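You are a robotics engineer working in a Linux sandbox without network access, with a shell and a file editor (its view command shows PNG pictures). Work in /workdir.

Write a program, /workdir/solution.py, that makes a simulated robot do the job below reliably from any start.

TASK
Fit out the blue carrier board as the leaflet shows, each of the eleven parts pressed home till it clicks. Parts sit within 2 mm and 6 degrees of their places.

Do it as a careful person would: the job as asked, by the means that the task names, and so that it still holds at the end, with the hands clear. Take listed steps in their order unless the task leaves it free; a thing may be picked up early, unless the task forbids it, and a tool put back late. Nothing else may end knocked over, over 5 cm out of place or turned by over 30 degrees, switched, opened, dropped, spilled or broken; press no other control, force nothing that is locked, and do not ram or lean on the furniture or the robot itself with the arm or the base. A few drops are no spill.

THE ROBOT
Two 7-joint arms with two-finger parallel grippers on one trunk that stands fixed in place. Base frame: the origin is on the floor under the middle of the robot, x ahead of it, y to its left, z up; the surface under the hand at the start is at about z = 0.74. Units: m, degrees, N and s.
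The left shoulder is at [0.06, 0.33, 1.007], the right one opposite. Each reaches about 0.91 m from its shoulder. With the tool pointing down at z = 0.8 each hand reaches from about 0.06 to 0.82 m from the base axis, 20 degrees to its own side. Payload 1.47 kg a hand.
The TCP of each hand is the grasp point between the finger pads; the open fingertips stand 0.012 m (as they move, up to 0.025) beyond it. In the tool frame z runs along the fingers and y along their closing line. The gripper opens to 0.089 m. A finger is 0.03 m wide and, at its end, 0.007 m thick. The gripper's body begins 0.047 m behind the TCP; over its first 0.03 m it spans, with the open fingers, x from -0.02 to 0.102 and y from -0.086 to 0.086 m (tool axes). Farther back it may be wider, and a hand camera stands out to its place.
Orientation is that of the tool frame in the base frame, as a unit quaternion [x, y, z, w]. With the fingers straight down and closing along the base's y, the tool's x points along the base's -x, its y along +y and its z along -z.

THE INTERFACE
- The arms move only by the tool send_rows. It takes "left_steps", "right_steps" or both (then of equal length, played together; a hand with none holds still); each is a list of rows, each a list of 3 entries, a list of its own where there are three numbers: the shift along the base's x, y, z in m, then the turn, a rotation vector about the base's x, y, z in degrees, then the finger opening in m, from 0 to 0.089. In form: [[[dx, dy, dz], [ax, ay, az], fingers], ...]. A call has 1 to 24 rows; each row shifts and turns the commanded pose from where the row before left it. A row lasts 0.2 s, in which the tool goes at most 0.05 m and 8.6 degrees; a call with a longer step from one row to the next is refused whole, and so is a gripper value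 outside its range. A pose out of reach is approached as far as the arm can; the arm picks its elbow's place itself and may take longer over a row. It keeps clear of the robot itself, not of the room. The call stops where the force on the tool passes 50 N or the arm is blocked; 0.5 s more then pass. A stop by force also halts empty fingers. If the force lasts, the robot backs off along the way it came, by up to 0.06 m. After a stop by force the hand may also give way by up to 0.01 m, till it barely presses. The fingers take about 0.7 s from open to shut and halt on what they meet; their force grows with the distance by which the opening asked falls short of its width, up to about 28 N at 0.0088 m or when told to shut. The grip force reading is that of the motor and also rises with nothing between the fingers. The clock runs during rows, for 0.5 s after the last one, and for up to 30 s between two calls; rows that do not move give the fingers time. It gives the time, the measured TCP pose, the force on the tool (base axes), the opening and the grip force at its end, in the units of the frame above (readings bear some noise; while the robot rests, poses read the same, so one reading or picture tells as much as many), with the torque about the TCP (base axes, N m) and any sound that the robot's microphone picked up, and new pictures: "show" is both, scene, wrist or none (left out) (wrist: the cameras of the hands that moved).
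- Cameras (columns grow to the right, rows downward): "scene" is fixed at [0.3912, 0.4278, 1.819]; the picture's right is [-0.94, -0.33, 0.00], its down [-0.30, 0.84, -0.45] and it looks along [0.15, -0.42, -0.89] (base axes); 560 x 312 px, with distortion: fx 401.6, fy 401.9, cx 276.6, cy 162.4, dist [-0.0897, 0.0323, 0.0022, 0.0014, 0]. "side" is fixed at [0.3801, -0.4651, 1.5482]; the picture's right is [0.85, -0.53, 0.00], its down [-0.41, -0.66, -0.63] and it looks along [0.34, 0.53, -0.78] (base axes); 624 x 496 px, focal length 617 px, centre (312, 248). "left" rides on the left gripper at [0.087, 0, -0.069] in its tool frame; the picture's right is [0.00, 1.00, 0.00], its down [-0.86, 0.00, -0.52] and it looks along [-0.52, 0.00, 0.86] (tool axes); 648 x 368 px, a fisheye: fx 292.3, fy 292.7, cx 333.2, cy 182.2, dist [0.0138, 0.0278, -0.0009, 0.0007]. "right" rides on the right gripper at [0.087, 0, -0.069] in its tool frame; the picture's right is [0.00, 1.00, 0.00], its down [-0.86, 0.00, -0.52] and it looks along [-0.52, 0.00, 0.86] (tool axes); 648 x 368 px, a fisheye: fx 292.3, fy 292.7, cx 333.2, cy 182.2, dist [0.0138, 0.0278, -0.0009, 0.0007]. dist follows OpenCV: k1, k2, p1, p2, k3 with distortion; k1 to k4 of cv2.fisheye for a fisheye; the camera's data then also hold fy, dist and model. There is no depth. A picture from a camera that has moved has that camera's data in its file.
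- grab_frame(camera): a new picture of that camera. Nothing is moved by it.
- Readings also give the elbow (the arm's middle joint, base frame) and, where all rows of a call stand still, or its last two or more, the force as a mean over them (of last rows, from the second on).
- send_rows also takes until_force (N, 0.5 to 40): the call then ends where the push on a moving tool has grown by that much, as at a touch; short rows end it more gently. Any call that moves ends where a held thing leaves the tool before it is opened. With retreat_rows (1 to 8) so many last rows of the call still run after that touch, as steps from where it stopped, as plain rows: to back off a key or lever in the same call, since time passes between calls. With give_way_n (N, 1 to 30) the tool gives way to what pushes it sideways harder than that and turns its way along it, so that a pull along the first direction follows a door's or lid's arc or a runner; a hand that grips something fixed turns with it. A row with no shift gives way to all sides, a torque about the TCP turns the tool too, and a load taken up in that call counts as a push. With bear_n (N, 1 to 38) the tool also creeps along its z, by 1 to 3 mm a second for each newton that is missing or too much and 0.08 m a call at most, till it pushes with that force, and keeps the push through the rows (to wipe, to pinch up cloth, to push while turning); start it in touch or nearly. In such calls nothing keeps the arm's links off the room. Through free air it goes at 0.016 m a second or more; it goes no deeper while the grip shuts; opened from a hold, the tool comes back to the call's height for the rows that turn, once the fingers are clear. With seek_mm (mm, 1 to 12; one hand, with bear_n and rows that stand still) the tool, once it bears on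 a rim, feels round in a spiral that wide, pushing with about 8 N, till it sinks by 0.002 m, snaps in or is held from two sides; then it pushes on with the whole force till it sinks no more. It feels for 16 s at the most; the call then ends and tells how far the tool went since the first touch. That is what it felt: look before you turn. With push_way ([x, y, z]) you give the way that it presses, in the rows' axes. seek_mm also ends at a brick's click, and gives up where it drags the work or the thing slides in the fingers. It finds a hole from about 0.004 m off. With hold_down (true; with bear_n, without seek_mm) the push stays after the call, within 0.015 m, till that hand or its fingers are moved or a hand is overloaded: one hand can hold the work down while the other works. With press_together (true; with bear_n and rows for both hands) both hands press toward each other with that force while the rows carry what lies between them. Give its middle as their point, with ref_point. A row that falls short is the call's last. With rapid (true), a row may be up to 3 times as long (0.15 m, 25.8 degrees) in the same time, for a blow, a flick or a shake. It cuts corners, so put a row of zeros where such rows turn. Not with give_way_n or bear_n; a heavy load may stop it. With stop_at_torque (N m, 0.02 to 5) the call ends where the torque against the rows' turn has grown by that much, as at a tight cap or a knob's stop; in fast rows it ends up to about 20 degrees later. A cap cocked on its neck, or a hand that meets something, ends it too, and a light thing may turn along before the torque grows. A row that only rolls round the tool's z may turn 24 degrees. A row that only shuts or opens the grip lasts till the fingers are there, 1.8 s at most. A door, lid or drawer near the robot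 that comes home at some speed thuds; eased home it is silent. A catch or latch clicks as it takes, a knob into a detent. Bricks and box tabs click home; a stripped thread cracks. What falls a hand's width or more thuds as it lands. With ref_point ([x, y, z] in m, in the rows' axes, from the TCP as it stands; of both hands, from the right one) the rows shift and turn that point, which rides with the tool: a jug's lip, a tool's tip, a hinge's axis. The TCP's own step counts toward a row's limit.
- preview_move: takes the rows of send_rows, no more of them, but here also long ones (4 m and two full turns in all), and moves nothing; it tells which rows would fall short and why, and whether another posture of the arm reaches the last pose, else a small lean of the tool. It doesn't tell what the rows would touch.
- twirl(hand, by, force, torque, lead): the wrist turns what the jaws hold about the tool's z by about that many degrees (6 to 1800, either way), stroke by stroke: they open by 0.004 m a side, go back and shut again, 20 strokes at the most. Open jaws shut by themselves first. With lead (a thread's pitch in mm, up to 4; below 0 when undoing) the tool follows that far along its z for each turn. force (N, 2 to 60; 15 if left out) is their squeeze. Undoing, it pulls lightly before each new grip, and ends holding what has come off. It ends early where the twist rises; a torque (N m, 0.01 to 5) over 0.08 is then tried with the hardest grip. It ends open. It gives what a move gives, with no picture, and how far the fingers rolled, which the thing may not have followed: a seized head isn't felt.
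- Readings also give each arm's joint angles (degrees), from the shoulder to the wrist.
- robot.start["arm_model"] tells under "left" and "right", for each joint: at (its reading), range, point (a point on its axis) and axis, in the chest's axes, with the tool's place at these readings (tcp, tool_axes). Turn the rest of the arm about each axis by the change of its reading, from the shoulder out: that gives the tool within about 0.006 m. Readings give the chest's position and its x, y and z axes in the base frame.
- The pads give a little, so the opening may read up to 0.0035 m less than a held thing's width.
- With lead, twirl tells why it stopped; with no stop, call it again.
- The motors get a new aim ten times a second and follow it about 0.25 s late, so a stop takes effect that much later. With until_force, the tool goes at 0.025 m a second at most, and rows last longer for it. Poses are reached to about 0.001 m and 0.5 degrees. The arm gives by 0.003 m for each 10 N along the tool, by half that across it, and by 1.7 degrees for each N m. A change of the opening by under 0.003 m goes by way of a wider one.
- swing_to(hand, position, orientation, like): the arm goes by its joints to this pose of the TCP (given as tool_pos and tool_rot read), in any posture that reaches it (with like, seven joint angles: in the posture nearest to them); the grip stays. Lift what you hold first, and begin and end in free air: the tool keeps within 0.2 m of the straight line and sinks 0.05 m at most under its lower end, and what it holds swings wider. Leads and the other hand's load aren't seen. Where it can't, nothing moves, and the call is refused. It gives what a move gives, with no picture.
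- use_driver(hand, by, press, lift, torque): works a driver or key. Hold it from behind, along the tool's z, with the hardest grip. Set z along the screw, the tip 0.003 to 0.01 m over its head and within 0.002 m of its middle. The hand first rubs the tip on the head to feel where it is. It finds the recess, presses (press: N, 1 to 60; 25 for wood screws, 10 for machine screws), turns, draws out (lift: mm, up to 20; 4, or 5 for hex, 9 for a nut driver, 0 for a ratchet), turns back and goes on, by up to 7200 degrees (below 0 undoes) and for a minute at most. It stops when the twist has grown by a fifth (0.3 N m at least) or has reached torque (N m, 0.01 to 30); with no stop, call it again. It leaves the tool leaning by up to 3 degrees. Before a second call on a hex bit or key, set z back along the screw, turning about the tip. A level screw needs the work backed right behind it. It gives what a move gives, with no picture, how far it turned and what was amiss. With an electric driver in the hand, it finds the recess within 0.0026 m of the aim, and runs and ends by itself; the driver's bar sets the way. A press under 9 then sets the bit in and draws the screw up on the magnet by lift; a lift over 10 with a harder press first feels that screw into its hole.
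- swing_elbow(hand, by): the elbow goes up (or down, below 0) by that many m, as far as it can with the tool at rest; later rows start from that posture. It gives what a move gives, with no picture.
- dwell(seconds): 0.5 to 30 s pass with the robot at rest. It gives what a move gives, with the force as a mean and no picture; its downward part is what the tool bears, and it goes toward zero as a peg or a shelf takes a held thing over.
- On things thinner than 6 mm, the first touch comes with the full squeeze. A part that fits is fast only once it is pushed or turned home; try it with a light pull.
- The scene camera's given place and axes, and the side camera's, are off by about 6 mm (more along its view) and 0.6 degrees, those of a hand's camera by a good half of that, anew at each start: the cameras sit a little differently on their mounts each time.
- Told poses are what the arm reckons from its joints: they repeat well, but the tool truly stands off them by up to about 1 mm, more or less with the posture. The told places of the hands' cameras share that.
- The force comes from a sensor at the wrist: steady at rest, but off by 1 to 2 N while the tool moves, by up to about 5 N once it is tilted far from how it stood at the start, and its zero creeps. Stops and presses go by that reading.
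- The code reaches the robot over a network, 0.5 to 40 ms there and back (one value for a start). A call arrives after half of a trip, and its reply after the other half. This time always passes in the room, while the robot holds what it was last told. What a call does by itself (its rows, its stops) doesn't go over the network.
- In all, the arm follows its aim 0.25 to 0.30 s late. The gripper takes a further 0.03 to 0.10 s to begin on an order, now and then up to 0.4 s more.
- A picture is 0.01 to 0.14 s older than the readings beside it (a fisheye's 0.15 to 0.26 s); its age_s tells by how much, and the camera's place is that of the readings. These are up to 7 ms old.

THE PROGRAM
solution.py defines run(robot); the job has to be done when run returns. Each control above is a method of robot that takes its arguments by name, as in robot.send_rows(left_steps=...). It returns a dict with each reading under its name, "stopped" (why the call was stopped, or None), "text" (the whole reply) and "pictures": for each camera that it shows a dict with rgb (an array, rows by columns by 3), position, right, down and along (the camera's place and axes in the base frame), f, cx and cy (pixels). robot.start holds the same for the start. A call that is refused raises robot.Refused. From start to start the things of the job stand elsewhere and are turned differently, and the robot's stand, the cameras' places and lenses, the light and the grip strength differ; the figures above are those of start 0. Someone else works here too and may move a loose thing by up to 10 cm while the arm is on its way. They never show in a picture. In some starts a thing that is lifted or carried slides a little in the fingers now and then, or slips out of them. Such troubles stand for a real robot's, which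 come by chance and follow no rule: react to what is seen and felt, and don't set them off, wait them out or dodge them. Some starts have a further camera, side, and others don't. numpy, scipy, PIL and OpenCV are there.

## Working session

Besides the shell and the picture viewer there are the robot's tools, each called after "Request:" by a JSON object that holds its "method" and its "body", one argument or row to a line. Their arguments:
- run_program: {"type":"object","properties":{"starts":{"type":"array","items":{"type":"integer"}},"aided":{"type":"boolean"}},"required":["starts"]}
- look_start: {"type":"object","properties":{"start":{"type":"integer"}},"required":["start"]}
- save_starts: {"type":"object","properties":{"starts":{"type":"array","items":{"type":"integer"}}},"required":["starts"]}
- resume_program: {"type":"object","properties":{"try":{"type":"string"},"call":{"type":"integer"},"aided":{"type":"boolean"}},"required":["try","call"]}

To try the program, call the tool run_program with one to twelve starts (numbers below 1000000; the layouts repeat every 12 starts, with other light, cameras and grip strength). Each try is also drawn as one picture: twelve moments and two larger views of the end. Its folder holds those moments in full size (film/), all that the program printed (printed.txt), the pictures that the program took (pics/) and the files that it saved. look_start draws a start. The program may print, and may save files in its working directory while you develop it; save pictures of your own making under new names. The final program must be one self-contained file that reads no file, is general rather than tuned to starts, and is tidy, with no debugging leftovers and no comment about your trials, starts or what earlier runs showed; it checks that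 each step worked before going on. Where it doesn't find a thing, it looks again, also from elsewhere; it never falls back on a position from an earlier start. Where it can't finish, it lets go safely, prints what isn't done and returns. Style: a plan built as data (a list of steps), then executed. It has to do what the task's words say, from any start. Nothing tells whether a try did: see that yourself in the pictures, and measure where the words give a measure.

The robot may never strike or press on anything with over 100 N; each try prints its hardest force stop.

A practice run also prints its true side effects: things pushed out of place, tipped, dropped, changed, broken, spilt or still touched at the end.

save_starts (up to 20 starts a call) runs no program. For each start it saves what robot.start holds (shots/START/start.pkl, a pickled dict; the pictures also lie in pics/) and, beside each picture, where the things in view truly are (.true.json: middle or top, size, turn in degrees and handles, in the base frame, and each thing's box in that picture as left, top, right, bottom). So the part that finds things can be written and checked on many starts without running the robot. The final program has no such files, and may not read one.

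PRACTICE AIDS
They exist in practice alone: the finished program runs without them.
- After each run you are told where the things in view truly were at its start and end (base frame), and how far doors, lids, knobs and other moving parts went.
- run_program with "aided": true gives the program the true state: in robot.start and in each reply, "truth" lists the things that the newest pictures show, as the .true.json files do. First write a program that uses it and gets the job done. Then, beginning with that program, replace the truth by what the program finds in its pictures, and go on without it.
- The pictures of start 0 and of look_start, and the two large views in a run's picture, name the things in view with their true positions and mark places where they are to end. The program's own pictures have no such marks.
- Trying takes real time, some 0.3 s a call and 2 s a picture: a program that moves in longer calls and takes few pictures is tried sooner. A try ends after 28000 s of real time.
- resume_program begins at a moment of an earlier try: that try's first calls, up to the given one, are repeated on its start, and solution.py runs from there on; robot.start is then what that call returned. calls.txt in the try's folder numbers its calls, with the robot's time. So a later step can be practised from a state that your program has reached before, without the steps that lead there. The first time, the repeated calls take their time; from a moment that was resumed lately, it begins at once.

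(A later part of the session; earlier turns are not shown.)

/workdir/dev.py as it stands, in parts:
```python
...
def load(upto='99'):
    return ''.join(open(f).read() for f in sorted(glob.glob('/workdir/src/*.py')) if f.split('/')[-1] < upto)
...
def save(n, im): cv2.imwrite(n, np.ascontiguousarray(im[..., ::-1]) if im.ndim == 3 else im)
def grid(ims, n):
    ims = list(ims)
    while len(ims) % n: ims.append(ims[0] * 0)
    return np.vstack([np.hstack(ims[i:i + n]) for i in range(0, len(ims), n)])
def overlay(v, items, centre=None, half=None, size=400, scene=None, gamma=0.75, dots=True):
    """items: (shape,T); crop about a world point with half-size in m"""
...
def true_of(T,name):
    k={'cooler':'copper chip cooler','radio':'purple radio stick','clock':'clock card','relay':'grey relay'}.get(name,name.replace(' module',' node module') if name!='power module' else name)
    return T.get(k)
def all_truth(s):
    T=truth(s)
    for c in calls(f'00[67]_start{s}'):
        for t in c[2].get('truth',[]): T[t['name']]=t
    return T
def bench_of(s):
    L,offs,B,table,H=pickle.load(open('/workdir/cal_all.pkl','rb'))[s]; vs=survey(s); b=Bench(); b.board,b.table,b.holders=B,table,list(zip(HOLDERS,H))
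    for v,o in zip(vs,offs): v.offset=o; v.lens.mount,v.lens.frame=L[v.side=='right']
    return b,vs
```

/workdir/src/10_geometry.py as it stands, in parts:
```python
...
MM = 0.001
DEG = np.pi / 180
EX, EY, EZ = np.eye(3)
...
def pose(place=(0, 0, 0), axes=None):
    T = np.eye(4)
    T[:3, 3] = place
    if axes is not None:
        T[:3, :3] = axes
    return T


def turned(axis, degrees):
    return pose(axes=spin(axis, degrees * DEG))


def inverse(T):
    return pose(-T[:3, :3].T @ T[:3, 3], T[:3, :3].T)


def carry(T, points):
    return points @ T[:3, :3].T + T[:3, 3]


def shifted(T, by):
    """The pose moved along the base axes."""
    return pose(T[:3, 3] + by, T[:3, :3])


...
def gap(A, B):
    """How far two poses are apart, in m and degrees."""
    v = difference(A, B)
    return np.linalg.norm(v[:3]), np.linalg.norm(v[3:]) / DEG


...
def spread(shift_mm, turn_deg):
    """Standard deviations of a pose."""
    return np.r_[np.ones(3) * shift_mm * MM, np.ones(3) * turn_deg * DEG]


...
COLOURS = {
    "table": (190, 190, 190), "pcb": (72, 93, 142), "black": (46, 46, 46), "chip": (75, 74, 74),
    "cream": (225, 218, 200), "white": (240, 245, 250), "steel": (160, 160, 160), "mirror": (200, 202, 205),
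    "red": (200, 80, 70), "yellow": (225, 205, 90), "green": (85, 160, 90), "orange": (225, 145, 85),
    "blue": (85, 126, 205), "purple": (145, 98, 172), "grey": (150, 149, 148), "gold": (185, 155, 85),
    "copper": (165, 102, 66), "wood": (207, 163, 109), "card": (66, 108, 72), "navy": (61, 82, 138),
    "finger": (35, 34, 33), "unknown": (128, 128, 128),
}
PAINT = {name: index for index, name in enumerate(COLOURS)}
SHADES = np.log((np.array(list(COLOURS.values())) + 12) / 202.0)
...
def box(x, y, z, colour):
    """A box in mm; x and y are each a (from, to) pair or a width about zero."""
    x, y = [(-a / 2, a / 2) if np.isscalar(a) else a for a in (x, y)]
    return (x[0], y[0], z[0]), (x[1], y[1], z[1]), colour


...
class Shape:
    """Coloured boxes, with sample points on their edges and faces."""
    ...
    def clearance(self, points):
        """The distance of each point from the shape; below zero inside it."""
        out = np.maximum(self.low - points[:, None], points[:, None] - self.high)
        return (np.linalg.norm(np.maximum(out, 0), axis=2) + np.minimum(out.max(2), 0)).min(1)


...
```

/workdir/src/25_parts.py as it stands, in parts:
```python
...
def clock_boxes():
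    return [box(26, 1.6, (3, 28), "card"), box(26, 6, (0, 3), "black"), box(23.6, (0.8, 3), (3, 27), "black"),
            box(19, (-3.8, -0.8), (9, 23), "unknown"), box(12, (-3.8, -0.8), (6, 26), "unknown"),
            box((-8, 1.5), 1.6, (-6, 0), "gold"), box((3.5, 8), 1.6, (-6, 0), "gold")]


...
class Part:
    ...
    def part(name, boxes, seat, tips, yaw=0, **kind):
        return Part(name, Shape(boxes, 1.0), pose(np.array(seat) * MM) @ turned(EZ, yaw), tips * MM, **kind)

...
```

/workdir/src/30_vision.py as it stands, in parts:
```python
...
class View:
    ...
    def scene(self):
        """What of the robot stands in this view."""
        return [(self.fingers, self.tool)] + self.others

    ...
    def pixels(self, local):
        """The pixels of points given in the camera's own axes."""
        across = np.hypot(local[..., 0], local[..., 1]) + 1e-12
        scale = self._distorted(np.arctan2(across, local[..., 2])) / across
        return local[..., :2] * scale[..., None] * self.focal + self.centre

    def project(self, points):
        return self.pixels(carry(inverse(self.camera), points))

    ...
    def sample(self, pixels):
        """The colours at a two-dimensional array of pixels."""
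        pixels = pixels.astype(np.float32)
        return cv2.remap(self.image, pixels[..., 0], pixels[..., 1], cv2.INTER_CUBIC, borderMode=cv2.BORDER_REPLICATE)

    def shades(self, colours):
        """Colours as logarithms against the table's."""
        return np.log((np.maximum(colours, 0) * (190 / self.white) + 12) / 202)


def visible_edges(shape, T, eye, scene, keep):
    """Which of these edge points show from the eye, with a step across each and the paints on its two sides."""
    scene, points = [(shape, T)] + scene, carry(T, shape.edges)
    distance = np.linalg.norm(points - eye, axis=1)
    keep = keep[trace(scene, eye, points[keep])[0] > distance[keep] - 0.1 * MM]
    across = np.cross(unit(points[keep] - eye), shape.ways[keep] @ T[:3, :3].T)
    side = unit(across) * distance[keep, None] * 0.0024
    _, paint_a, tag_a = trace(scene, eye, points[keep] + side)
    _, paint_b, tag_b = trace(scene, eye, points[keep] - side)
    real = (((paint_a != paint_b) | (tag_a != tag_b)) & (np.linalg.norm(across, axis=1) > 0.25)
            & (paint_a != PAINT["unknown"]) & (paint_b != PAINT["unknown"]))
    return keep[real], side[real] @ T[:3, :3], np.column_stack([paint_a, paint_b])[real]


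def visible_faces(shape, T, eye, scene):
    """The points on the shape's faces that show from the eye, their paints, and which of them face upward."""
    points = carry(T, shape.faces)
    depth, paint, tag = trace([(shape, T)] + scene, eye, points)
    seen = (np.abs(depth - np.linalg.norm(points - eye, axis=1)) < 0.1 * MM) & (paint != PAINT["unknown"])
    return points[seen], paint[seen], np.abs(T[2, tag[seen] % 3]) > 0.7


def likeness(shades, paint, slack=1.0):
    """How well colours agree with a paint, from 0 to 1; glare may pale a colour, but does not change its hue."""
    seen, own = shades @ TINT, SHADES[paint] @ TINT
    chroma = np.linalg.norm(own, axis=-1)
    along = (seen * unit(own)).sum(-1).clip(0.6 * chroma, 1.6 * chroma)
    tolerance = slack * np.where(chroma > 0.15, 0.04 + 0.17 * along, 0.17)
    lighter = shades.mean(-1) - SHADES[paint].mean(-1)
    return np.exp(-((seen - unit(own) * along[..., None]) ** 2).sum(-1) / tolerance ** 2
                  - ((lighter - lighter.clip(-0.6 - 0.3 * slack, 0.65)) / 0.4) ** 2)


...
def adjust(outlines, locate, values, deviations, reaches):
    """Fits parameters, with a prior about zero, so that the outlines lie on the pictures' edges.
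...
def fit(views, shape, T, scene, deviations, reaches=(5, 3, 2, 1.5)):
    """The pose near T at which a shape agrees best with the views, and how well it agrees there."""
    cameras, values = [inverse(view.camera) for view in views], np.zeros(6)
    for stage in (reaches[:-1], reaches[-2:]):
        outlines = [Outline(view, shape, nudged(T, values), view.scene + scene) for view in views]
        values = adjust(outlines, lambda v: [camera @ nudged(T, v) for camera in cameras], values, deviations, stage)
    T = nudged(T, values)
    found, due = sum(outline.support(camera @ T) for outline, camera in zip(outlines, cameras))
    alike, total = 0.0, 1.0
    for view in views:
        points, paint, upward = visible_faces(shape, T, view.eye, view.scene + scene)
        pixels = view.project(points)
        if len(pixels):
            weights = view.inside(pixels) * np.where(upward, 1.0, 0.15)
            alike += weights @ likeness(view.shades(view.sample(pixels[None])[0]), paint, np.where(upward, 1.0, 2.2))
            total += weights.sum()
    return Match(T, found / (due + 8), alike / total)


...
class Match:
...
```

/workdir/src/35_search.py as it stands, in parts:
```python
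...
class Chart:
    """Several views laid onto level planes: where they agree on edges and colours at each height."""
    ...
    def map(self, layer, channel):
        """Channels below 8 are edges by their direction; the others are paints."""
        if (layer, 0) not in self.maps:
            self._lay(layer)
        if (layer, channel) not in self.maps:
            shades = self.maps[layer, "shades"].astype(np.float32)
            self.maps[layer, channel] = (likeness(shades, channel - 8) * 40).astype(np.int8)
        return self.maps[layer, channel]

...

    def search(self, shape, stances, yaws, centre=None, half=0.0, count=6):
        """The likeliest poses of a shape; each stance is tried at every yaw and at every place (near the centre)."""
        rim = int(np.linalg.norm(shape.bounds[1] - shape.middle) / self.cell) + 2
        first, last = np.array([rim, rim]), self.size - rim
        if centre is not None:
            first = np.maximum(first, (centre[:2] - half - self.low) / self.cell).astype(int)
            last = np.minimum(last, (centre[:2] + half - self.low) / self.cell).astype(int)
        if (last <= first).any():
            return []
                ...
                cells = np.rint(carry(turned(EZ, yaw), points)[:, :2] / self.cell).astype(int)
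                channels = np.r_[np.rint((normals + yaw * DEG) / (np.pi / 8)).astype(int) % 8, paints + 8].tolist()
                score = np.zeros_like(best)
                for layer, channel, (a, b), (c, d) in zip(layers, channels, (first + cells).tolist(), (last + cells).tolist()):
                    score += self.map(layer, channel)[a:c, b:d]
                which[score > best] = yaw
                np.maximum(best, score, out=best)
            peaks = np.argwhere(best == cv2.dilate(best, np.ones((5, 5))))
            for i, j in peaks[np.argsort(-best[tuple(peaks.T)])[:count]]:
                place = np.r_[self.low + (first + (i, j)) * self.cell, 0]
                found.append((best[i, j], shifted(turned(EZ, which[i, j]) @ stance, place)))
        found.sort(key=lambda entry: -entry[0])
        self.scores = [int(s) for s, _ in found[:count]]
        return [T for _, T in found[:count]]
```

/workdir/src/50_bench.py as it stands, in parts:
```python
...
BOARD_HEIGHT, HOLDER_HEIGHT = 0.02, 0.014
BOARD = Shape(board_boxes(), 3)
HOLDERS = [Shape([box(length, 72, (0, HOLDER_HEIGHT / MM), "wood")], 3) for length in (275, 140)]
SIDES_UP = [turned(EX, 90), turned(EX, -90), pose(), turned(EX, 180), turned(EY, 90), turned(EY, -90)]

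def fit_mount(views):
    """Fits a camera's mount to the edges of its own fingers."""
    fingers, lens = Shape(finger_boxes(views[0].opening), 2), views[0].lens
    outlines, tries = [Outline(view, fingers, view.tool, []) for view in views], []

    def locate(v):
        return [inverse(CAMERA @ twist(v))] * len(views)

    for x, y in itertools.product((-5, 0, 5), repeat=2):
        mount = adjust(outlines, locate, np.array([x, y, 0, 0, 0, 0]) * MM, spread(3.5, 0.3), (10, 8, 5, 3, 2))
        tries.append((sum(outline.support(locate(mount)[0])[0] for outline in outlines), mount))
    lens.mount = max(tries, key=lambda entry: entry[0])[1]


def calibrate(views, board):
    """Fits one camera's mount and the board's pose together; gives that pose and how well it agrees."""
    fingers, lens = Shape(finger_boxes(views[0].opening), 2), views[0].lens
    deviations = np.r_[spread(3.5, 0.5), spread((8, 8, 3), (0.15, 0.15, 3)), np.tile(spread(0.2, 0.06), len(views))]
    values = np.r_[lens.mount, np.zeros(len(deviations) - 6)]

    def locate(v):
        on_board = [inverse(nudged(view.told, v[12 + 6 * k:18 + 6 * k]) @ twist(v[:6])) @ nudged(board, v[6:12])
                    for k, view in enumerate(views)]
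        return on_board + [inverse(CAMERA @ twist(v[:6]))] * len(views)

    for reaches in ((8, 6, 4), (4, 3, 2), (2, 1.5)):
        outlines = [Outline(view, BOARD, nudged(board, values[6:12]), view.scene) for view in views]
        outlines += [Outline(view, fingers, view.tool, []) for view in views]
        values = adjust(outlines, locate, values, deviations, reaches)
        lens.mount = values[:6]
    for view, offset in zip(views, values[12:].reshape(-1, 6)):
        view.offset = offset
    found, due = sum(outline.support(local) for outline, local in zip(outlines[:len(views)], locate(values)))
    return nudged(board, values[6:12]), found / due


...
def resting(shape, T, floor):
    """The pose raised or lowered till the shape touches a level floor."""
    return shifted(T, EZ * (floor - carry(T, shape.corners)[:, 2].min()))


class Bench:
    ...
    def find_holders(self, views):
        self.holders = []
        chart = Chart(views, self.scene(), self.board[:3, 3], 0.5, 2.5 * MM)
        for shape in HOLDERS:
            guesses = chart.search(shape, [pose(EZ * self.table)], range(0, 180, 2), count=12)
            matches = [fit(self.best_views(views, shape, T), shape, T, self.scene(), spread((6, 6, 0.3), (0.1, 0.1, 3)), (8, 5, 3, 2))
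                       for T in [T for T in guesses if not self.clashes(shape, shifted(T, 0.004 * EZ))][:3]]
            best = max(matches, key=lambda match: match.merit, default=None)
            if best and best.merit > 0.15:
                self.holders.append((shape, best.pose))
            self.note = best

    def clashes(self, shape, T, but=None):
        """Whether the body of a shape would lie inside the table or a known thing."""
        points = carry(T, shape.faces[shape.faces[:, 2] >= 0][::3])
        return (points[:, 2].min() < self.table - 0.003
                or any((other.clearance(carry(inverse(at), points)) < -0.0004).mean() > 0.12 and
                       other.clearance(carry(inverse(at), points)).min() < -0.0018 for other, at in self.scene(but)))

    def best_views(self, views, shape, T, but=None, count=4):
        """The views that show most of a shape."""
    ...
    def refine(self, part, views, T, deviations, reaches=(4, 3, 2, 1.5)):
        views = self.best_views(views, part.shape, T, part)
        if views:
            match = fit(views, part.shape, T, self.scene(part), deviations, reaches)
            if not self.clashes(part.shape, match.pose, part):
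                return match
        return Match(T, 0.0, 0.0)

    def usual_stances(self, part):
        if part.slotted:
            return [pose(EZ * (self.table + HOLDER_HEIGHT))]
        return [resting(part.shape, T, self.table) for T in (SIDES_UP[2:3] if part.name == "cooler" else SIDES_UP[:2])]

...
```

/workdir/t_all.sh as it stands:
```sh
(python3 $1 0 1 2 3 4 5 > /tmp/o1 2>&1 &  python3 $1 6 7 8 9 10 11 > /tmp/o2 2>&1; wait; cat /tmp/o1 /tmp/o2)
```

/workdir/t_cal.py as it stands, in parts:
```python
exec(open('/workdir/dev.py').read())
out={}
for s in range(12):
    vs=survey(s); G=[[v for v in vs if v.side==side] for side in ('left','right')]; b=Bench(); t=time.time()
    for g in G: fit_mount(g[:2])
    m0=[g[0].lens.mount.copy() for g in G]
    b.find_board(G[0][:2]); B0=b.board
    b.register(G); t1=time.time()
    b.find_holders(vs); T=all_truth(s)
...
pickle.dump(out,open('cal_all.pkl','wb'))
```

View /workdir/v/a.png

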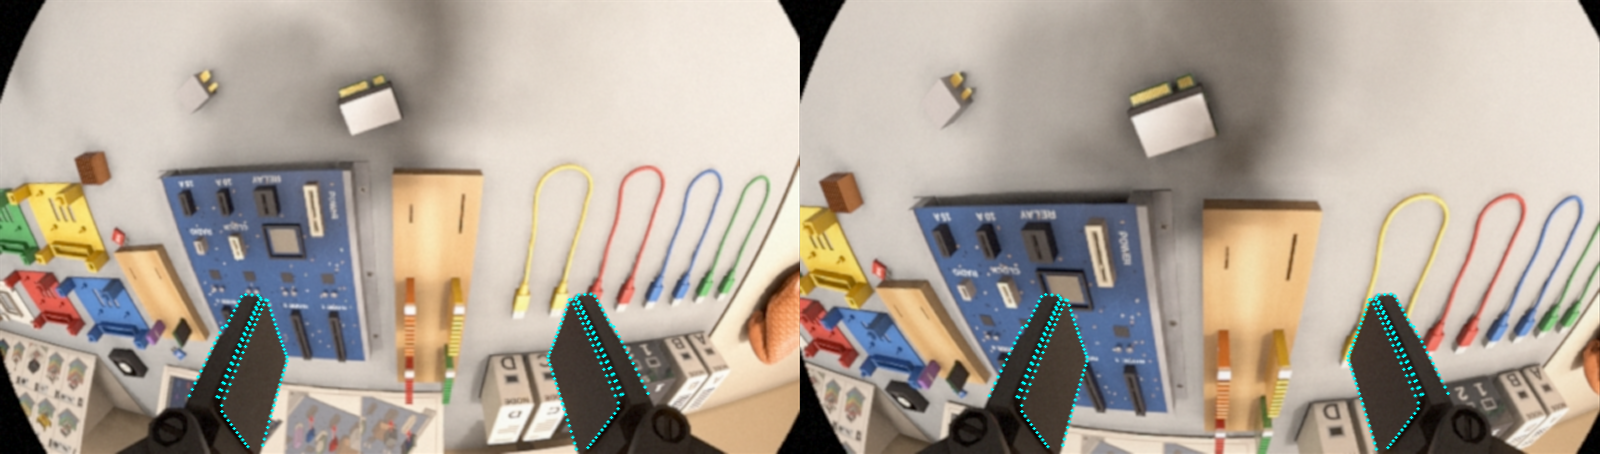

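```bash
cd /workdir; cat > ed.py <<'E'
def sub(f,a,b):
    f='/workdir/src/'+f if '/' not in f else f
    s=open(f).read(); assert s.count(a)==1,(f,a,s.count(a)); open(f,'w').write(s.replace(a,b))
def cut(f,a,b,new):
    f='/workdir/src/'+f if '/' not in f else f
    s=open(f).read(); i=s.index(a); j=s.index(b,i) if b else len(s); open(f,'w').write(s[:i]+new+s[j:])
E
python3 - <<'E'
from ed import *
sub('50_bench.py','''    for x, y in itertools.product((-5, 0, 5), repeat=2):
        mount = adjust(outlines, locate, np.array([x, y, 0, 0, 0, 0]) * MM, spread(3.5, 0.3), (10, 8, 5, 3, 2))''','''    for shift in itertools.product((-5, 0, 5), (-5, 0, 5), (-13, -6.5, 0, 6.5, 13)):
        mount = adjust(outlines, locate, np.r_[shift, 0, 0, 0] * MM, spread((3.5, 3.5, 6), 0.3), (8, 6, 4, 3, 2))''')
sub('50_bench.py','np.r_[spread(3.5, 0.5), ','np.r_[spread((3.5, 3.5, 6), 0.5), ')
sub('30_vision.py','''            alike += weights @ likeness(view.shades(view.sample(pixels[None])[0]), paint, np.where(upward, 1.0, 2.2))
''','''            shades, slack = view.shades(view.sample(pixels[None])[0]), np.where(upward, 1.0, 2.0)
            lit_by_wood = shades - np.outer(~upward, SHADES[PAINT["wood"]])
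            alike += weights @ np.maximum(likeness(shades, paint, slack), likeness(lit_by_wood, paint, slack))
''')
cut('35_search.py','        found.sort(',None,'''        best = []
        for _, T in sorted(found, key=lambda entry: -entry[0]):
            if len(best) < count and all(gap(T, other)[0] > 3 * self.cell or gap(T, other)[1] > 15 for other in best):
                best.append(T)
        return best

''')
cut('50_bench.py','    def usual_stances',None,'''    def haunts(self, part):
        """Where and how a part may be, likeliest first: stances, yaws and the region to search."""
        shape, round_about = part.shape, range(0, 360, 6)
        if part.slotted:
            holder, T = self.holders[0 if "module" in part.name else -1]
            yaw = round(np.arctan2(T[1, 0], T[0, 0]) / DEG)
            yield [pose(EZ * (self.table + HOLDER_HEIGHT))], (yaw, yaw + 180), T[:3, 3], np.abs(carry(T, holder.corners) - T[:3, 3]).max(0)[:2]
        usual = SIDES_UP[2:3] if part.name == "cooler" else SIDES_UP[:2]
        yield [resting(shape, T, self.table) for T in usual], round_about, None, 0
        leaning = [turned(axis, angle) @ T for T in usual for axis in (EX, EY) for angle in (-25, 25)]
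        yield [resting(shape, T, self.table) for T in leaning], round_about, None, 0

    def find(self, part, views, chart):
        """The best match for a part on the chart."""
        best = Match(None, 0.0, 0.0)
        self.log = []
        for stances, yaws, centre, half in self.haunts(part):
            guesses = chart.search(part.shape, stances, yaws, centre, half, count=8)
            matches = [self.refine(part, views, T, spread((2, 2, 1), (4, 4, 5))) for T in guesses]
            self.log += matches
            best = max(matches + [best], key=lambda match: match.merit)
            if best.merit > 0.3:
                break
        return best

''')
sub('50_bench.py','''        return (points[:, 2].min() < self.table - 0.003
                or any((other.clearance(carry(inverse(at), points)) < -0.0004).mean() > 0.12 and
                       other.clearance(carry(inverse(at), points)).min() < -0.0018 for other, at in self.scene(but)))
''','''        points = (points + 0.15 * (points.mean(0) - points))
        return (points[:, 2].min() < self.table - 0.003
                or any((other.clearance(carry(inverse(at), points)) < -0.0005).mean() > 0.1 for other, at in self.scene(but)))
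''')
E
cat > t_find.py <<'E'
exec(open('/workdir/dev.py').read())
res={}
for s in map(int,sys.argv[1:]):
    b,vs=bench_of(s); T=all_truth(s); t=time.time()
    ch=Chart(vs,b.scene(),(0.57,b.board[1,3]),np.array([0.32,0.34]),1.25*MM); line=f'{s}:'
    for p in b.parts.values():
        m=b.find(p,vs,ch); p.pose=m.pose; c=np.array(true_of(T,p.name)['centre'])
        err=lambda m:np.linalg.norm(carry(m.pose,p.shape.middle)-c)*1e3
        k=[i for i,x in enumerate(b.log) if x is m][0]; wrong=[x.merit for x in b.log if err(x)>4 or gap(x.pose,m.pose)[1]>20 and not p.reversible]+[0]
        line+=f' {p.name[:3]}{p.name[-1]} {"!!" if err(m)>2.5 else ""}{err(m):.1f} #{k} {m.edges:.2f}*{m.colour:.2f}={m.merit:.2f}/{max(wrong):.2f} |'
    print(line,round(time.time()-t,1)); res[s]={k:p.pose for k,p in b.parts.items()}
    pickle.dump(res[s],open(f'/tmp/poses{s}.pkl','wb'))
E
time python3 t_cal.py | cut -c1-60; time bash t_all.sh t_find.py
```

```text
0 [636.  10. 758.] [637.2  10.7 759.5] [array([-0. , -0.2,  
1 [637. -39. 759.] [636.8 -39.9 759.4] [array([ 0.2, -0.2,  
2 [585.   9. 759.] [586.8  10.4 759.4] [array([-0.4, -0.8,  
3 [589.  11. 760.] [587.3  10.  759.3] [array([ 0.1,  0.8, -
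4 [586.  60. 758.] [587.2  59.6 759.4] [array([ 0.3, -0.3,  
5 [585. -91. 759.] [586.8 -89.5 759.1] [array([-0.5, -0.3,  
6 [587. -39. 760.] [587.1 -40.3 759.3] [array([ 0.1,  0. , -
7 [585.   9. 758.] [587.1  10.2 759.3] [array([-0.5, -0.7,  
8 [587. -39. 759.] [587.2 -38.9 759.4] [array([ 0.7,  0.2, -
9 [587. -41. 759.] [587.1 -39.9 759.3] [array([-0.5,  0. , -
10 [586. -40. 758.] [586.8 -40.4 759. ] [array([ 0.2, -0.3, 
11 [586. -40. 760.] [587.2 -38.7 759.2] [array([-0.3, -0. , 
0: rede 1.2 #0 0.66*0.88=0.58/0.29 | yele 0.7 #3 0.60*0.88=0.53/0.31 | gree 0.9 #0 0.71*0.69=0.49/0.33 | orae 0.9 #4 0.62*0.96=0.60/0.31 | coor 1.3 #0 0.61*0.89=0.54/0.02 | rado !!2.5 #0 0.54*0.64=0.35/0.05 | clok 0.4 #0 0.58*0.47=0.27/0.25 | rely 1.7 #0 0.57*0.97=0.55/0.37 | powe 2.2 #0 0.59*0.75=0.44/0.24 | blue 1.5 #1 0.65*0.82=0.54/0.37 | rede 1.1 #1 0.71*0.82=0.58/0.41 | 23.7
1: rede 1.0 #0 0.68*0.88=0.59/0.35 | yele 1.1 #3 0.58*0.81=0.47/0.06 | gree 0.5 #0 0.70*0.75=0.52/0.39 | orae !!16.2 #3 0.19*0.69=0.13/0.13 | coor 1.0 #0 0.61*0.68=0.41/0.02 | rado 0.3 #0 0.51*0.50=0.25/0.12 | clok 2.1 #0 0.59*0.63=0.37/0.08 | rely 1.5 #0 0.43*0.97=0.41/0.35 | powe 0.8 #0 0.52*0.64=0.34/0.18 | blue 1.3 #1 0.63*0.80=0.50/0.33 | rede 1.1 #1 0.56*0.65=0.37/0.24 | 23.7
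2: rede 0.9 #0 0.68*0.82=0.56/0.33 | yele 0.6 #4 0.62*0.76=0.47/0.14 | gree 0.5 #0 0.67*0.71=0.48/0.32 | orae !!36.7 #0 0.34*0.88=0.30/0.30 | coor !!5.4 #13 0.40*0.69=0.27/0.27 | rado 1.2 #0 0.56*0.68=0.38/0.08 | clok !!205.3 #14 0.37*0.80=0.29/0.29 | rely 1.0 #6 0.44*0.95=0.42/0.31 | powe 0.5 #0 0.54*0.64=0.34/0.20 | blue 1.0 #0 0.65*0.71=0.47/0.32 | rede 1.0 #0 0.68*0.81=0.55/0.38 | 33.5
3: rede 0.4 #0 0.67*0.84=0.57/0.33 | yele 0.7 #4 0.62*0.66=0.40/0.24 | gree 0.4 #0 0.69*0.71=0.50/0.35 | orae 1.0 #4 0.61*0.89=0.55/0.20 | coor 1.5 #0 0.73*0.62=0.45/0.02 | rado 1.1 #0 0.56*0.68=0.38/0.07 | clok 1.4 #0 0.61*0.47=0.29/0.26 | rely 2.0 #0 0.54*0.94=0.51/0.38 | powe 2.2 #0 0.64*0.77=0.49/0.28 | blue 1.9 #0 0.70*0.83=0.58/0.40 | rede 1.7 #0 0.68*0.75=0.52/0.34 | 21.3
4: rede 0.7 #0 0.60*0.79=0.48/0.29 | yele !!462.3 #8 0.30*0.75=0.23/0.23 | gree 0.4 #0 0.64*0.59=0.38/0.24 | orae !!13.7 #4 0.17*0.76=0.13/0.13 | coor !!2.5 #0 0.58*0.46=0.27/0.03 | rado !!2.8 #0 0.60*0.64=0.39/0.05 | clok !!195.7 #10 0.37*0.83=0.31/0.31 | rely 2.2 #0 0.47*0.94=0.44/0.29 | powe 1.9 #0 0.55*0.68=0.38/0.25 | blue 1.4 #0 0.67*0.74=0.49/0.25 | rede 1.9 #1 0.71*0.72=0.51/0.32 | 38.6
5: rede 1.0 #0 0.64*0.86=0.55/0.32 | yele !!37.2 #5 0.38*0.64=0.24/0.24 | gree 0.9 #0 0.70*0.74=0.52/0.35 | orae 1.1 #4 0.60*0.94=0.56/0.27 | coor 1.2 #0 0.60*0.80=0.48/0.02 | rado 2.0 #0 0.50*0.61=0.31/0.06 | clok 0.8 #1 0.59*0.48=0.28/0.27 | rely 1.8 #0 0.49*0.96=0.47/0.19 | powe 1.1 #8 0.55*0.67=0.37/0.28 | blue 2.3 #0 0.64*0.87=0.56/0.34 | rede 1.3 #0 0.57*0.65=0.37/0.24 | 34.5
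6: rede 0.6 #0 0.69*0.85=0.58/0.35 | yele 1.1 #0 0.60*0.71=0.43/0.17 | gree 0.6 #0 0.68*0.67=0.46/0.31 | orae !!37.2 #2 0.36*0.86=0.31/0.31 | coor 1.7 #0 0.72*0.78=0.56/0.02 | rado 2.3 #0 0.57*0.69=0.40/0.05 | clok 1.1 #0 0.56*0.44=0.25/0.22 | rely !!2.6 #0 0.53*0.94=0.50/0.42 | powe 2.1 #0 0.64*0.68=0.43/0.24 | blue 1.4 #1 0.64*0.83=0.53/0.35 | rede 1.2 #0 0.63*0.64=0.40/0.25 | 23.6
7: rede 0.8 #0 0.68*0.83=0.56/0.34 | yele !!452.5 #9 0.26*0.77=0.20/0.20 | gree 0.8 #0 0.63*0.68=0.43/0.28 | orae 1.0 #0 0.58*0.95=0.56/0.22 | coor 1.1 #0 0.61*0.80=0.48/0.02 | rado 0.7 #0 0.50*0.64=0.32/0.08 | clok !!217.6 #8 0.34*0.80=0.27/0.27 | rely 1.5 #0 0.50*0.92=0.46/0.38 | powe 1.9 #0 0.52*0.75=0.39/0.30 | blue 1.4 #0 0.60*0.86=0.51/0.37 | rede 1.6 #1 0.69*0.80=0.55/0.35 | 30.0
8: rede 1.7 #0 0.69*0.89=0.62/0.40 | yele !!457.8 #9 0.27*0.75=0.20/0.20 | gree 1.6 #0 0.68*0.77=0.52/0.36 | orae !!96.6 #5 0.29*0.77=0.22/0.22 | coor 1.2 #0 0.65*0.68=0.44/0.01 | rado 1.0 #0 0.43*0.62=0.27/0.07 | clok !!208.2 #10 0.36*0.79=0.28/0.28 | rely 1.4 #0 0.51*0.96=0.49/0.45 | powe 1.6 #0 0.58*0.84=0.48/0.25 | blue 1.8 #1 0.61*0.56=0.34/0.22 | rede 1.8 #1 0.56*0.54=0.30/0.19 | 33.8
9: rede 0.6 #0 0.66*0.83=0.55/0.31 | yele 0.5 #4 0.63*0.81=0.51/0.17 | gree 0.5 #0 0.67*0.66=0.45/0.31 | orae 1.0 #4 0.65*0.94=0.61/0.21 | coor 1.2 #0 0.59*0.80=0.47/0.03 | rado 1.6 #0 0.51*0.70=0.36/0.08 | clok 1.8 #0 0.63*0.56=0.35/0.12 | rely 2.3 #0 0.41*0.91=0.38/0.33 | powe 1.8 #0 0.57*0.69=0.40/0.24 | blue 1.6 #0 0.70*0.86=0.60/0.38 | rede 1.7 #1 0.71*0.81=0.57/0.38 | 16.3
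10: rede 1.1 #0 0.63*0.87=0.55/0.32 | yele 0.7 #6 0.60*0.86=0.51/0.13 | gree 0.9 #0 0.67*0.72=0.48/0.34 | orae !!10.1 #6 0.37*0.76=0.28/0.28 | coor 1.5 #0 0.53*0.85=0.45/0.01 | rado 2.1 #0 0.48*0.66=0.32/0.06 | clok 1.3 #0 0.56*0.47=0.26/0.23 | rely 2.4 #0 0.42*0.93=0.40/0.39 | powe 2.5 #0 0.57*0.86=0.49/0.31 | blue 2.2 #0 0.59*0.88=0.52/0.40 | rede 1.5 #0 0.64*0.81=0.52/0.37 | 31.2
11: rede 1.6 #0 0.71*0.87=0.62/0.30 | yele 1.4 #5 0.69*0.88=0.61/0.30 | gree 1.5 #0 0.71*0.77=0.55/0.35 | orae !!91.9 #2 0.33*0.81=0.27/0.27 | coor 1.6 #0 0.62*0.82=0.50/0.02 | rado 1.9 #0 0.60*0.70=0.42/0.08 | clok 1.3 #0 0.61*0.48=0.29/0.26 | rely 2.4 #0 0.54*0.93=0.50/0.28 | powe !!251.4 #11 0.65*0.81=0.52/0.52 | blue 2.1 #1 0.71*0.85=0.61/0.40 | rede 1.6 #1 0.68*0.68=0.46/0.30 | 38.5
real	1m46.721s
user	1m56.741s
sys	0m0.838s

real	2m56.840s
user	5m44.268s
sys	0m2.055s
```

```bash
cd /workdir; cat > /tmp/a.py <<'E'
exec(open('/workdir/dev.py').read())
b,vs=bench_of(11); P=pickle.load(open('/tmp/poses11.pkl','rb')); p=b.parts['power module']; T=P[p.name]; print(T,all_truth(11)['power module'])
ims=[overlay(v,[(p.shape,T)],carry(T,p.shape.middle),0.06,300,dots=d) for v in b.best_views(vs,p.shape,T,p,count=2) for d in (0,1)]
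T=pickle.load(open('ref/poses11.pkl','rb'))[p.name]
ims+=[overlay(v,[(p.shape,T)],carry(T,p.shape.middle),0.06,300,dots=0) for v in b.best_views(vs,p.shape,T,p,count=4)]
b,vs=bench_of(5);T=pickle.load(open('ref/poses5.pkl','rb'))[p.name]
ims+=[overlay(v,[(p.shape,T)],carry(T,p.shape.middle),0.06,300,dots=0) for v in b.best_views(vs,p.shape,T,p,count=4)]
save('v/a.png',grid(ims,4))
names=list(COLOURS)
for s in (0,2):
  b,vs=bench_of(s); p=b.parts['clock']; T0=pickle.load(open(f'ref/poses{s}.pkl','rb'))['clock']
  for T in (T0,T0@turned(EZ,180)):
    print()
    for v in b.best_views(vs,p.shape,T,p):
        pts,paint,up=visible_faces(p.shape,T,v.eye,v.scene+b.scene(p)); sh=v.shades(v.sample(v.project(pts)[None])[0]); sl=np.where(up,1,2.)
        L=np.maximum(likeness(sh,paint,sl),likeness(sh-np.outer(~up,SHADES[PAINT['wood']]),paint,sl))
        print([(names[k],u,int(m.sum()),round(L[m].mean(),2),np.round(np.median(sh[m],0),2).tolist()) for k in set(paint) for u in (0,1) for m in [(paint==k)&(up==u)] if m.any()])
E
python3 /tmp/a.py | sed 's/np.float64//g'
```

```text
[[-0.0146  0.0051  0.9999  0.5216]
 [ 0.9675 -0.2525  0.0154 -0.0188]
 [ 0.2525  0.9676 -0.0013  0.7515]
 [ 0.      0.      0.      1.    ]] {'name': 'power module', 'centre': [0.666, 0.195, 0.75], 'size': [0.012, 0.042, 0.037], 'yaw': -75.0, 'tilt': 68, 'foot_top_z': [0.737, 0.762]}

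[('card', 0, 25, (0.23), [-0.4399999976158142, -0.5899999737739563, -0.9700000286102295]), ('card', 1, 13, (0.62), [-0.49000000953674316, -0.2199999988079071, -0.5]), ('black', 0, 188, (0.5), [-0.3100000023841858, -0.47999998927116394, -0.6899999976158142]), ('black', 1, 26, (0.5), [-0.6100000143051147, -0.6100000143051147, -0.7200000286102295])]
[('card', 0, 25, (0.27), [-0.8600000143051147, -0.9100000262260437, -1.3799999952316284]), ('card', 1, 13, (0.38), [-0.5600000023841858, -0.4099999964237213, -0.6600000262260437]), ('black', 0, 188, (0.83), [-1.4900000095367432, -1.6799999475479126, -1.8600000143051147]), ('black', 1, 24, (0.5), [-1.1100000143051147, -1.0700000524520874, -1.3200000524520874])]
[('card', 0, 25, (0.68), [-1.0800000429153442, -1.149999976158142, -1.7300000190734863]), ('card', 1, 13, (0.14), [-0.4000000059604645, -0.3199999928474426, -0.6800000071525574]), ('black', 0, 188, (0.8), [-1.309999942779541, -1.4600000381469727, -1.6200000047683716]), ('black', 1, 25, (0.1), [-1.2999999523162842, -0.9599999785423279, -1.3799999952316284])]
[('card', 0, 57, (0.55), [-0.8999999761581421, -0.8399999737739563, -1.25]), ('card', 1, 13, (0.88), [-0.6899999976158142, -0.30000001192092896, -0.6399999856948853]), ('black', 0, 44, (0.81), [-0.7699999809265137, -1.0199999809265137, -1.4600000381469727]), ('black', 1, 17, (0.12), [-0.800000011920929, -0.6200000047683716, -1.0])]

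[('card', 0, 56, (0.44), [-0.6499999761581421, -0.5699999928474426, -0.8399999737739563]), ('card', 1, 13, (0.62), [-0.49000000953674316, -0.2199999988079071, -0.5]), ('black', 0, 24, (0.5), [-0.20999999344348907, -0.4099999964237213, -0.6899999976158142]), ('black', 1, 15, (0.07), [-0.20999999344348907, -0.36000001430511475, -0.5799999833106995])]
[('card', 0, 63, (0.27), [-1.2599999904632568, -1.1799999475479126, -1.4900000095367432]), ('card', 1, 13, (0.38), [-0.5600000023841858, -0.4099999964237213, -0.6600000262260437]), ('black', 0, 33, (0.85), [-1.1699999570846558, -1.4199999570846558, -1.690000057220459]), ('black', 1, 19, (0.06), [-0.27000001072883606, -0.25999999046325684, -0.550000011920929])]
[('card', 0, 57, (0.54), [-1.2599999904632568, -1.0800000429153442, -1.3899999856948853]), ('card', 1, 13, (0.14), [-0.4000000059604645, -0.3199999928474426, -0.6800000071525574]), ('black', 0, 32, (0.88), [-1.0099999904632568, -1.2899999618530273, -1.7200000286102295]), ('black', 1, 19, (0.04), [-0.12999999523162842, -0.11999999731779099, -0.46000000834465027])]
[('card', 0, 25, (0.59), [-0.9900000095367432, -0.9100000262260437, -1.399999976158142]), ('card', 1, 13, (0.88), [-0.6899999976158142, -0.30000001192092896, -0.6399999856948853]), ('black', 0, 188, (0.46), [-0.14000000059604645, -0.3400000035762787, -0.6700000166893005]), ('black', 1, 26, (0.24), [-0.5799999833106995, -0.4300000071525574, -0.6200000047683716])]

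[('card', 0, 61, (0.18), [-0.20999999344348907, -0.1899999976158142, -0.4099999964237213]), ('card', 1, 13, (0.07), [-0.019999999552965164, 0.07999999821186066, -0.029999999329447746]), ('black', 0, 17, (0.39), [-0.20999999344348907, -0.36000001430511475, -0.5400000214576721]), ('black', 1, 14, (0.6), [-0.41999998688697815, -0.49000000953674316, -0.5400000214576721])]
[('card', 0, 25, (0.34), [-1.3700000047683716, -1.3700000047683716, -1.7200000286102295]), ('card', 1, 13, (0.24), [-0.8100000023841858, -0.5899999737739563, -0.8999999761581421]), ('black', 0, 188, (0.83), [-1.3700000047683716, -1.5199999809265137, -1.6799999475479126]), ('black', 1, 25, (0.39), [-1.309999942779541, -1.2000000476837158, -1.399999976158142])]
[('card', 0, 25, (0.51), [-0.9800000190734863, -1.0700000524520874, -1.4199999570846558]), ('card', 1, 13, (0.35), [-0.5799999833106995, -0.28999999165534973, -0.6700000166893005]), ('black', 0, 188, (0.8), [-1.2200000286102295, -1.3600000143051147, -1.4900000095367432]), ('black', 1, 24, (0.28), [-1.2300000190734863, -0.9300000071525574, -1.2400000095367432])]
[('card', 0, 56, (0.44), [-0.9900000095367432, -0.9399999976158142, -1.309999942779541]), ('card', 1, 13, (0.85), [-0.6800000071525574, -0.33000001311302185, -0.6600000262260437]), ('black', 0, 44, (0.83), [-0.8999999761581421, -1.1100000143051147, -1.5700000524520874]), ('black', 1, 19, (0.17), [-0.7699999809265137, -0.550000011920929, -0.8199999928474426])]

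[('card', 0, 25, (0.1), [0.03999999910593033, -0.10999999940395355, -0.3400000035762787]), ('card', 1, 13, (0.07), [-0.019999999552965164, 0.07999999821186066, -0.029999999329447746]), ('black', 0, 188, (0.49), [-0.28999999165534973, -0.46000000834465027, -0.6899999976158142]), ('black', 1, 24, (0.14), [-0.1899999976158142, -0.14000000059604645, -0.30000001192092896])]
[('card', 0, 56, (0.37), [-1.3799999952316284, -1.25, -1.5]), ('card', 1, 13, (0.24), [-0.8100000023841858, -0.5899999737739563, -0.8999999761581421]), ('black', 0, 44, (0.89), [-1.1699999570846558, -1.4199999570846558, -1.75]), ('black', 1, 19, (0.07), [-0.4099999964237213, -0.49000000953674316, -0.75])]
[('card', 0, 56, (0.47), [-1.2300000190734863, -0.9399999976158142, -1.309999942779541]), ('card', 1, 13, (0.35), [-0.5799999833106995, -0.28999999165534973, -0.6700000166893005]), ('black', 0, 32, (0.85), [-0.75, -1.0, -1.3200000524520874]), ('black', 1, 19, (0.06), [-0.1899999976158142, -0.20000000298023224, -0.5400000214576721])]
[('card', 0, 25, (0.54), [-1.0499999523162842, -1.0199999809265137, -1.4600000381469727]), ('card', 1, 13, (0.85), [-0.6800000071525574, -0.33000001311302185, -0.6600000262260437]), ('black', 0, 188, (0.53), [-0.20000000298023224, -0.4000000059604645, -0.7699999809265137]), ('black', 1, 25, (0.2), [-0.7699999809265137, -0.6299999952316284, -0.9900000095367432])]
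```

View /workdir/v/a.png

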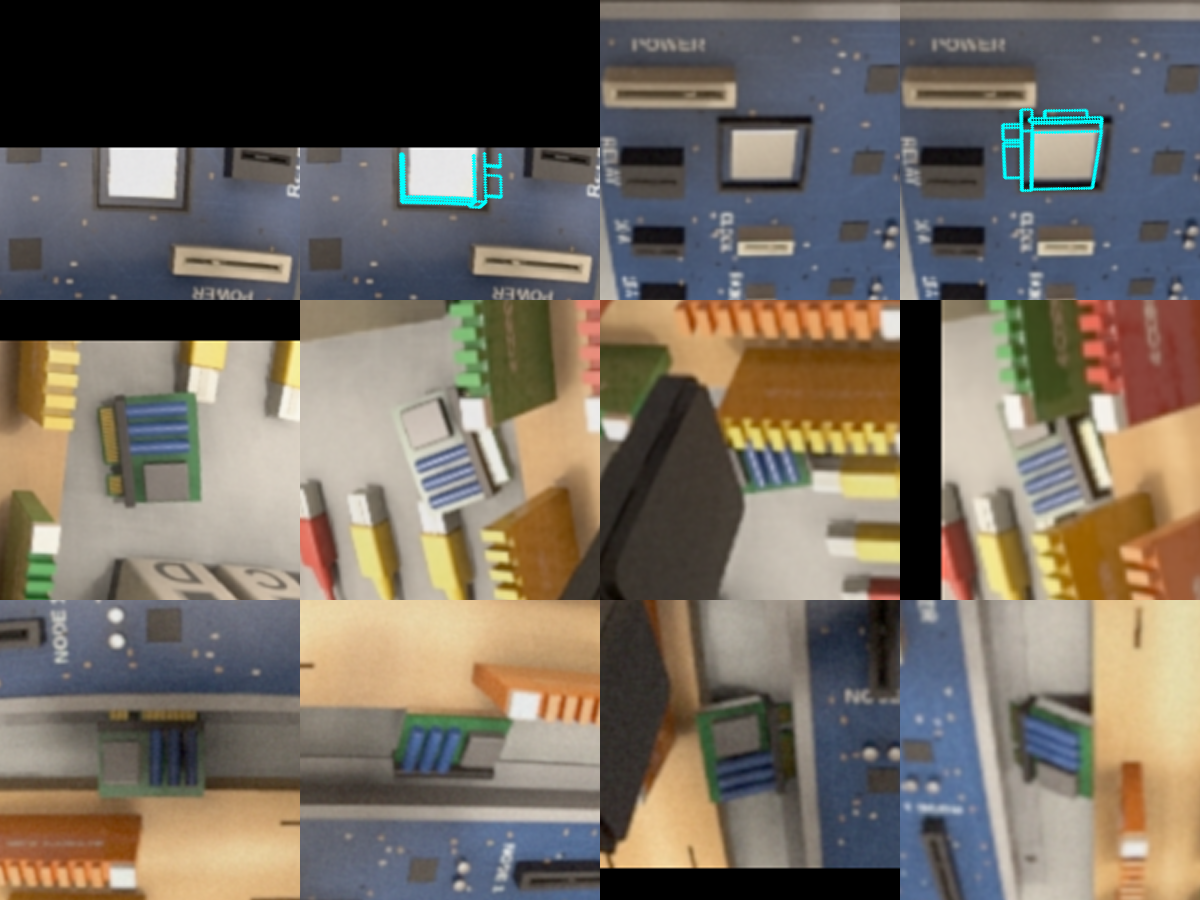

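```bash
cd /workdir; python3 - <<'E'
from ed import *
sub('10_geometry.py','"finger": (35, 34, 33), ','"finger": (35, 34, 33), "coin": (180, 180, 180), ')
sub('25_parts.py','box(19, (-3.8, -0.8), (9, 23), "unknown"), box(12, (-3.8, -0.8), (6, 26), "unknown")','box(19, (-3.8, -0.8), (9, 23), "coin"), box(12, (-3.8, -0.8), (6, 26), "coin")')
sub('30_vision.py','& (paint_a != PAINT["unknown"]) & (paint_b != PAINT["unknown"]))','& (np.maximum(paint_a, paint_b) < PAINT["coin"]))')
sub('30_vision.py','lighter.clip(-0.6 - 0.3 * slack, 0.65)','lighter.clip(-0.85, 0.7 / slack)')
sub('35_search.py','gap(T, other)[0] > 3 * self.cell or gap(T, other)[1] > 15 for other in best','''gap(T, other)[0] > apart or gap(T, other)[1] > 15 for other in best''')
sub('35_search.py','''        best = []
''','''        best, apart = [], min(0.3 * rim, 12) * self.cell
''')
sub('35_search.py','def search(self, shape, stances, yaws, centre=None, half=0.0, count=6):','def search(self, shape, stances, yaws, centre=None, half=0.0, count=6, allowed=lambda T: True):')
sub('35_search.py','[:count]]:','[:8 * count]]:')
sub('35_search.py','''            if len(best) < count and all(gap(T, other)[0] > apart or gap(T, other)[1] > 15 for other in best):
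''','''            if len(best) < count and all(np.any(np.array(gap(T, other)) > (apart, 15)) for other in best) and allowed(T):
''')
sub('35_search.py','(likeness(shades, channel - 8) * 40)','(likeness(shades, channel - 8, 1.2) * 55)')
sub('50_bench.py','''            guesses = chart.search(shape, [pose(EZ * self.table)], range(0, 180, 2), count=12)
''','''            guesses = chart.search(shape, [pose(EZ * self.table)], range(0, 180, 2), count=4,
                                   allowed=lambda T: not self.clashes(shape, T))
''')
sub('50_bench.py','for T in [T for T in guesses if not self.clashes(shape, shifted(T, 0.004 * EZ))][:3]]','for T in guesses]')
sub('50_bench.py','''                or any((other.clearance(carry(inverse(at), points)) < -0.0005).mean() > 0.1 for other, at in self.scene(but)))''','''                or any((other.clearance(carry(inverse(at), points)) < -0.0005).mean() > 0.1
                       for other, at in [(UNDER_BOARD, self.board)] + self.scene(but)))''')
sub('50_bench.py','HOLDERS = ','UNDER_BOARD = Shape([box(210, 171, (-25, 0), "unknown")], 0)\nHOLDERS = ')
cut('50_bench.py','    def find(self',None,'''    def polish(self, part, views, match):
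        """The best of a match and its look-alikes: the part turned over, turned round, or shifted by one of its ribs."""
        middle = pose(part.shape.middle)
        alikes = [middle @ turned(axis, 180) @ inverse(middle) for axis in (EZ, EY, EX)] + [pose(EX * x * MM) for x in (-6.3, -3.6, 3.6, 6.3)]
        for _ in range(4):
            rival = max((self.refine(part, views, match.pose @ T, LOOSE) for T in alikes), key=lambda m: m.merit)
            self.log.append(rival)
            if rival.merit < match.merit + 0.005:
                break
            match = rival
        return match

    def find(self, part, views, chart):
        """The best match for a part on the chart."""
        best = Match(None, 0.0, 0.0)
        self.log = []
        for stances, yaws, centre, half in self.haunts(part):
            guesses = chart.search(part.shape, stances, yaws, centre, half, 8, lambda T: not self.clashes(part.shape, T, part))
            matches = sorted((self.refine(part, views, T, LOOSE) for T in guesses), key=lambda match: -match.merit)
            self.log += matches
            best = max([self.polish(part, views, match) for match in matches[:2] if match.merit > max(0.1, 0.7 * matches[0].merit)] + [best],
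                       key=lambda match: match.merit)
            if best.merit > (0.33 if centre is None else 0.2):
                break
        return best

''')
sub('50_bench.py','SIDES_UP = ','LOOSE = spread((2, 2, 1), (4, 4, 5))\nSIDES_UP = ')
E
sed -i 's/k=\[i for i,x in enumerate(b.log) if x is m\]\[0\]; //; s/ #{k}//; s/{m.edges:.2f}\*{m.colour:.2f}=//' t_find.py;  time bash t_all.sh t_find.py
```

```text
0: rede 1.2 0.58/0.41 | yele 0.7 0.53/0.41 | gree 0.9 0.49/0.34 | orae 0.9 0.59/0.44 | coor 1.3 0.54/0.00 | rado !!2.5 0.34/0.05 | clok 1.5 0.35/0.08 | rely 1.7 0.55/0.49 | powe 2.2 0.44/0.24 | blue 1.5 0.54/0.37 | rede 1.1 0.58/0.41 | 31.5
1: rede 1.0 0.59/0.42 | yele 1.1 0.47/0.37 | gree 0.5 0.52/0.39 | orae !!30.2 0.28/0.28 | coor 1.0 0.41/0.00 | rado 0.3 0.25/0.12 | clok 2.1 0.37/0.08 | rely 1.5 0.41/0.35 | powe 0.8 0.34/0.20 | blue 1.3 0.50/0.34 | rede 1.1 0.37/0.24 | 26.7
2: rede 0.9 0.55/0.40 | yele 0.6 0.47/0.36 | gree 0.5 0.48/0.34 | orae !!36.7 0.30/0.30 | coor !!2.7 0.35/0.00 | rado 1.2 0.38/0.08 | clok 0.5 0.27/0.11 | rely 1.0 0.43/0.31 | powe 0.5 0.34/0.19 | blue 1.0 0.46/0.32 | rede 1.0 0.55/0.38 | 34.2
3: rede 0.4 0.56/0.42 | yele 0.7 0.40/0.33 | gree 0.4 0.50/0.36 | orae 1.0 0.55/0.40 | coor 1.5 0.44/0.00 | rado 1.1 0.38/0.07 | clok 2.1 0.35/0.04 | rely 2.0 0.50/0.38 | powe 2.2 0.49/0.28 | blue 1.9 0.58/0.39 | rede 1.7 0.51/0.34 | 31.4
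4: rede 0.7 0.48/0.36 | yele 0.7 0.33/0.26 | gree 0.4 0.38/0.28 | orae !!30.6 0.25/0.25 | coor !!2.9 0.26/0.18 | rado !!2.8 0.39/0.04 | clok 0.8 0.29/0.10 | rely 2.2 0.44/0.41 | powe 2.3 0.41/0.23 | blue 1.4 0.49/0.23 | rede 1.9 0.51/0.32 | 40.2
5: rede 1.0 0.55/0.39 | yele 0.8 0.46/0.33 | gree 1.0 0.51/0.35 | orae 1.1 0.57/0.41 | coor 1.2 0.48/0.00 | rado 2.0 0.33/0.03 | clok 0.8 0.28/0.08 | rely 1.8 0.47/0.41 | powe 1.1 0.37/0.24 | blue 2.4 0.57/0.34 | rede 1.3 0.37/0.24 | 37.2
6: rede 0.6 0.58/0.42 | yele 1.1 0.43/0.34 | gree 0.6 0.46/0.33 | orae !!37.2 0.31/0.31 | coor 1.8 0.56/0.00 | rado 2.3 0.40/0.40 | clok 1.1 0.21/0.05 | rely !!2.6 0.50/0.43 | powe 2.1 0.43/0.24 | blue 1.4 0.53/0.34 | rede 1.2 0.40/0.25 | 33.3
7: rede 0.8 0.56/0.42 | yele 0.6 0.48/0.35 | gree 0.8 0.43/0.31 | orae 1.0 0.56/0.41 | coor 1.1 0.48/0.00 | rado 0.7 0.32/0.08 | clok 0.7 0.25/0.07 | rely 1.5 0.45/0.38 | powe 2.0 0.40/0.30 | blue 1.4 0.51/0.37 | rede 1.6 0.55/0.35 | 30.6
8: rede 1.7 0.61/0.43 | yele 1.4 0.47/0.36 | gree 1.6 0.53/0.37 | orae !!38.3 0.27/0.27 | coor 1.2 0.44/0.00 | rado 1.0 0.27/0.07 | clok 1.3 0.27/0.07 | rely 1.2 0.49/0.45 | powe 1.6 0.48/0.25 | blue 1.8 0.34/0.22 | rede !!473.3 0.34/0.34 | 37.9
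9: rede 0.6 0.54/0.39 | yele 0.5 0.51/0.39 | gree 0.5 0.45/0.33 | orae 1.0 0.60/0.47 | coor 1.2 0.46/0.00 | rado 1.6 0.36/0.05 | clok 1.8 0.33/0.10 | rely 2.3 0.38/0.34 | powe 1.8 0.40/0.24 | blue 1.6 0.60/0.38 | rede 1.7 0.57/0.38 | 30.5
10: rede 1.1 0.55/0.39 | yele 0.7 0.51/0.39 | gree 0.9 0.48/0.36 | orae 1.1 0.56/0.44 | coor 1.5 0.45/0.00 | rado 2.1 0.32/0.05 | clok 1.2 0.27/0.03 | rely 2.4 0.40/0.39 | powe 2.5 0.49/0.31 | blue 2.2 0.52/0.40 | rede 1.5 0.52/0.37 | 27.3
11: rede 1.6 0.61/0.44 | yele 1.4 0.60/0.44 | gree 1.5 0.55/0.39 | orae !!38.2 0.30/0.30 | coor 1.6 0.50/0.00 | rado 1.9 0.42/0.07 | clok 1.3 0.28/0.11 | rely 2.4 0.50/0.43 | powe 0.4 0.40/0.26 | blue 2.1 0.61/0.40 | rede 1.6 0.46/0.30 | 39.1
real	3m22.695s
user	6m35.912s
sys	0m1.648s
```

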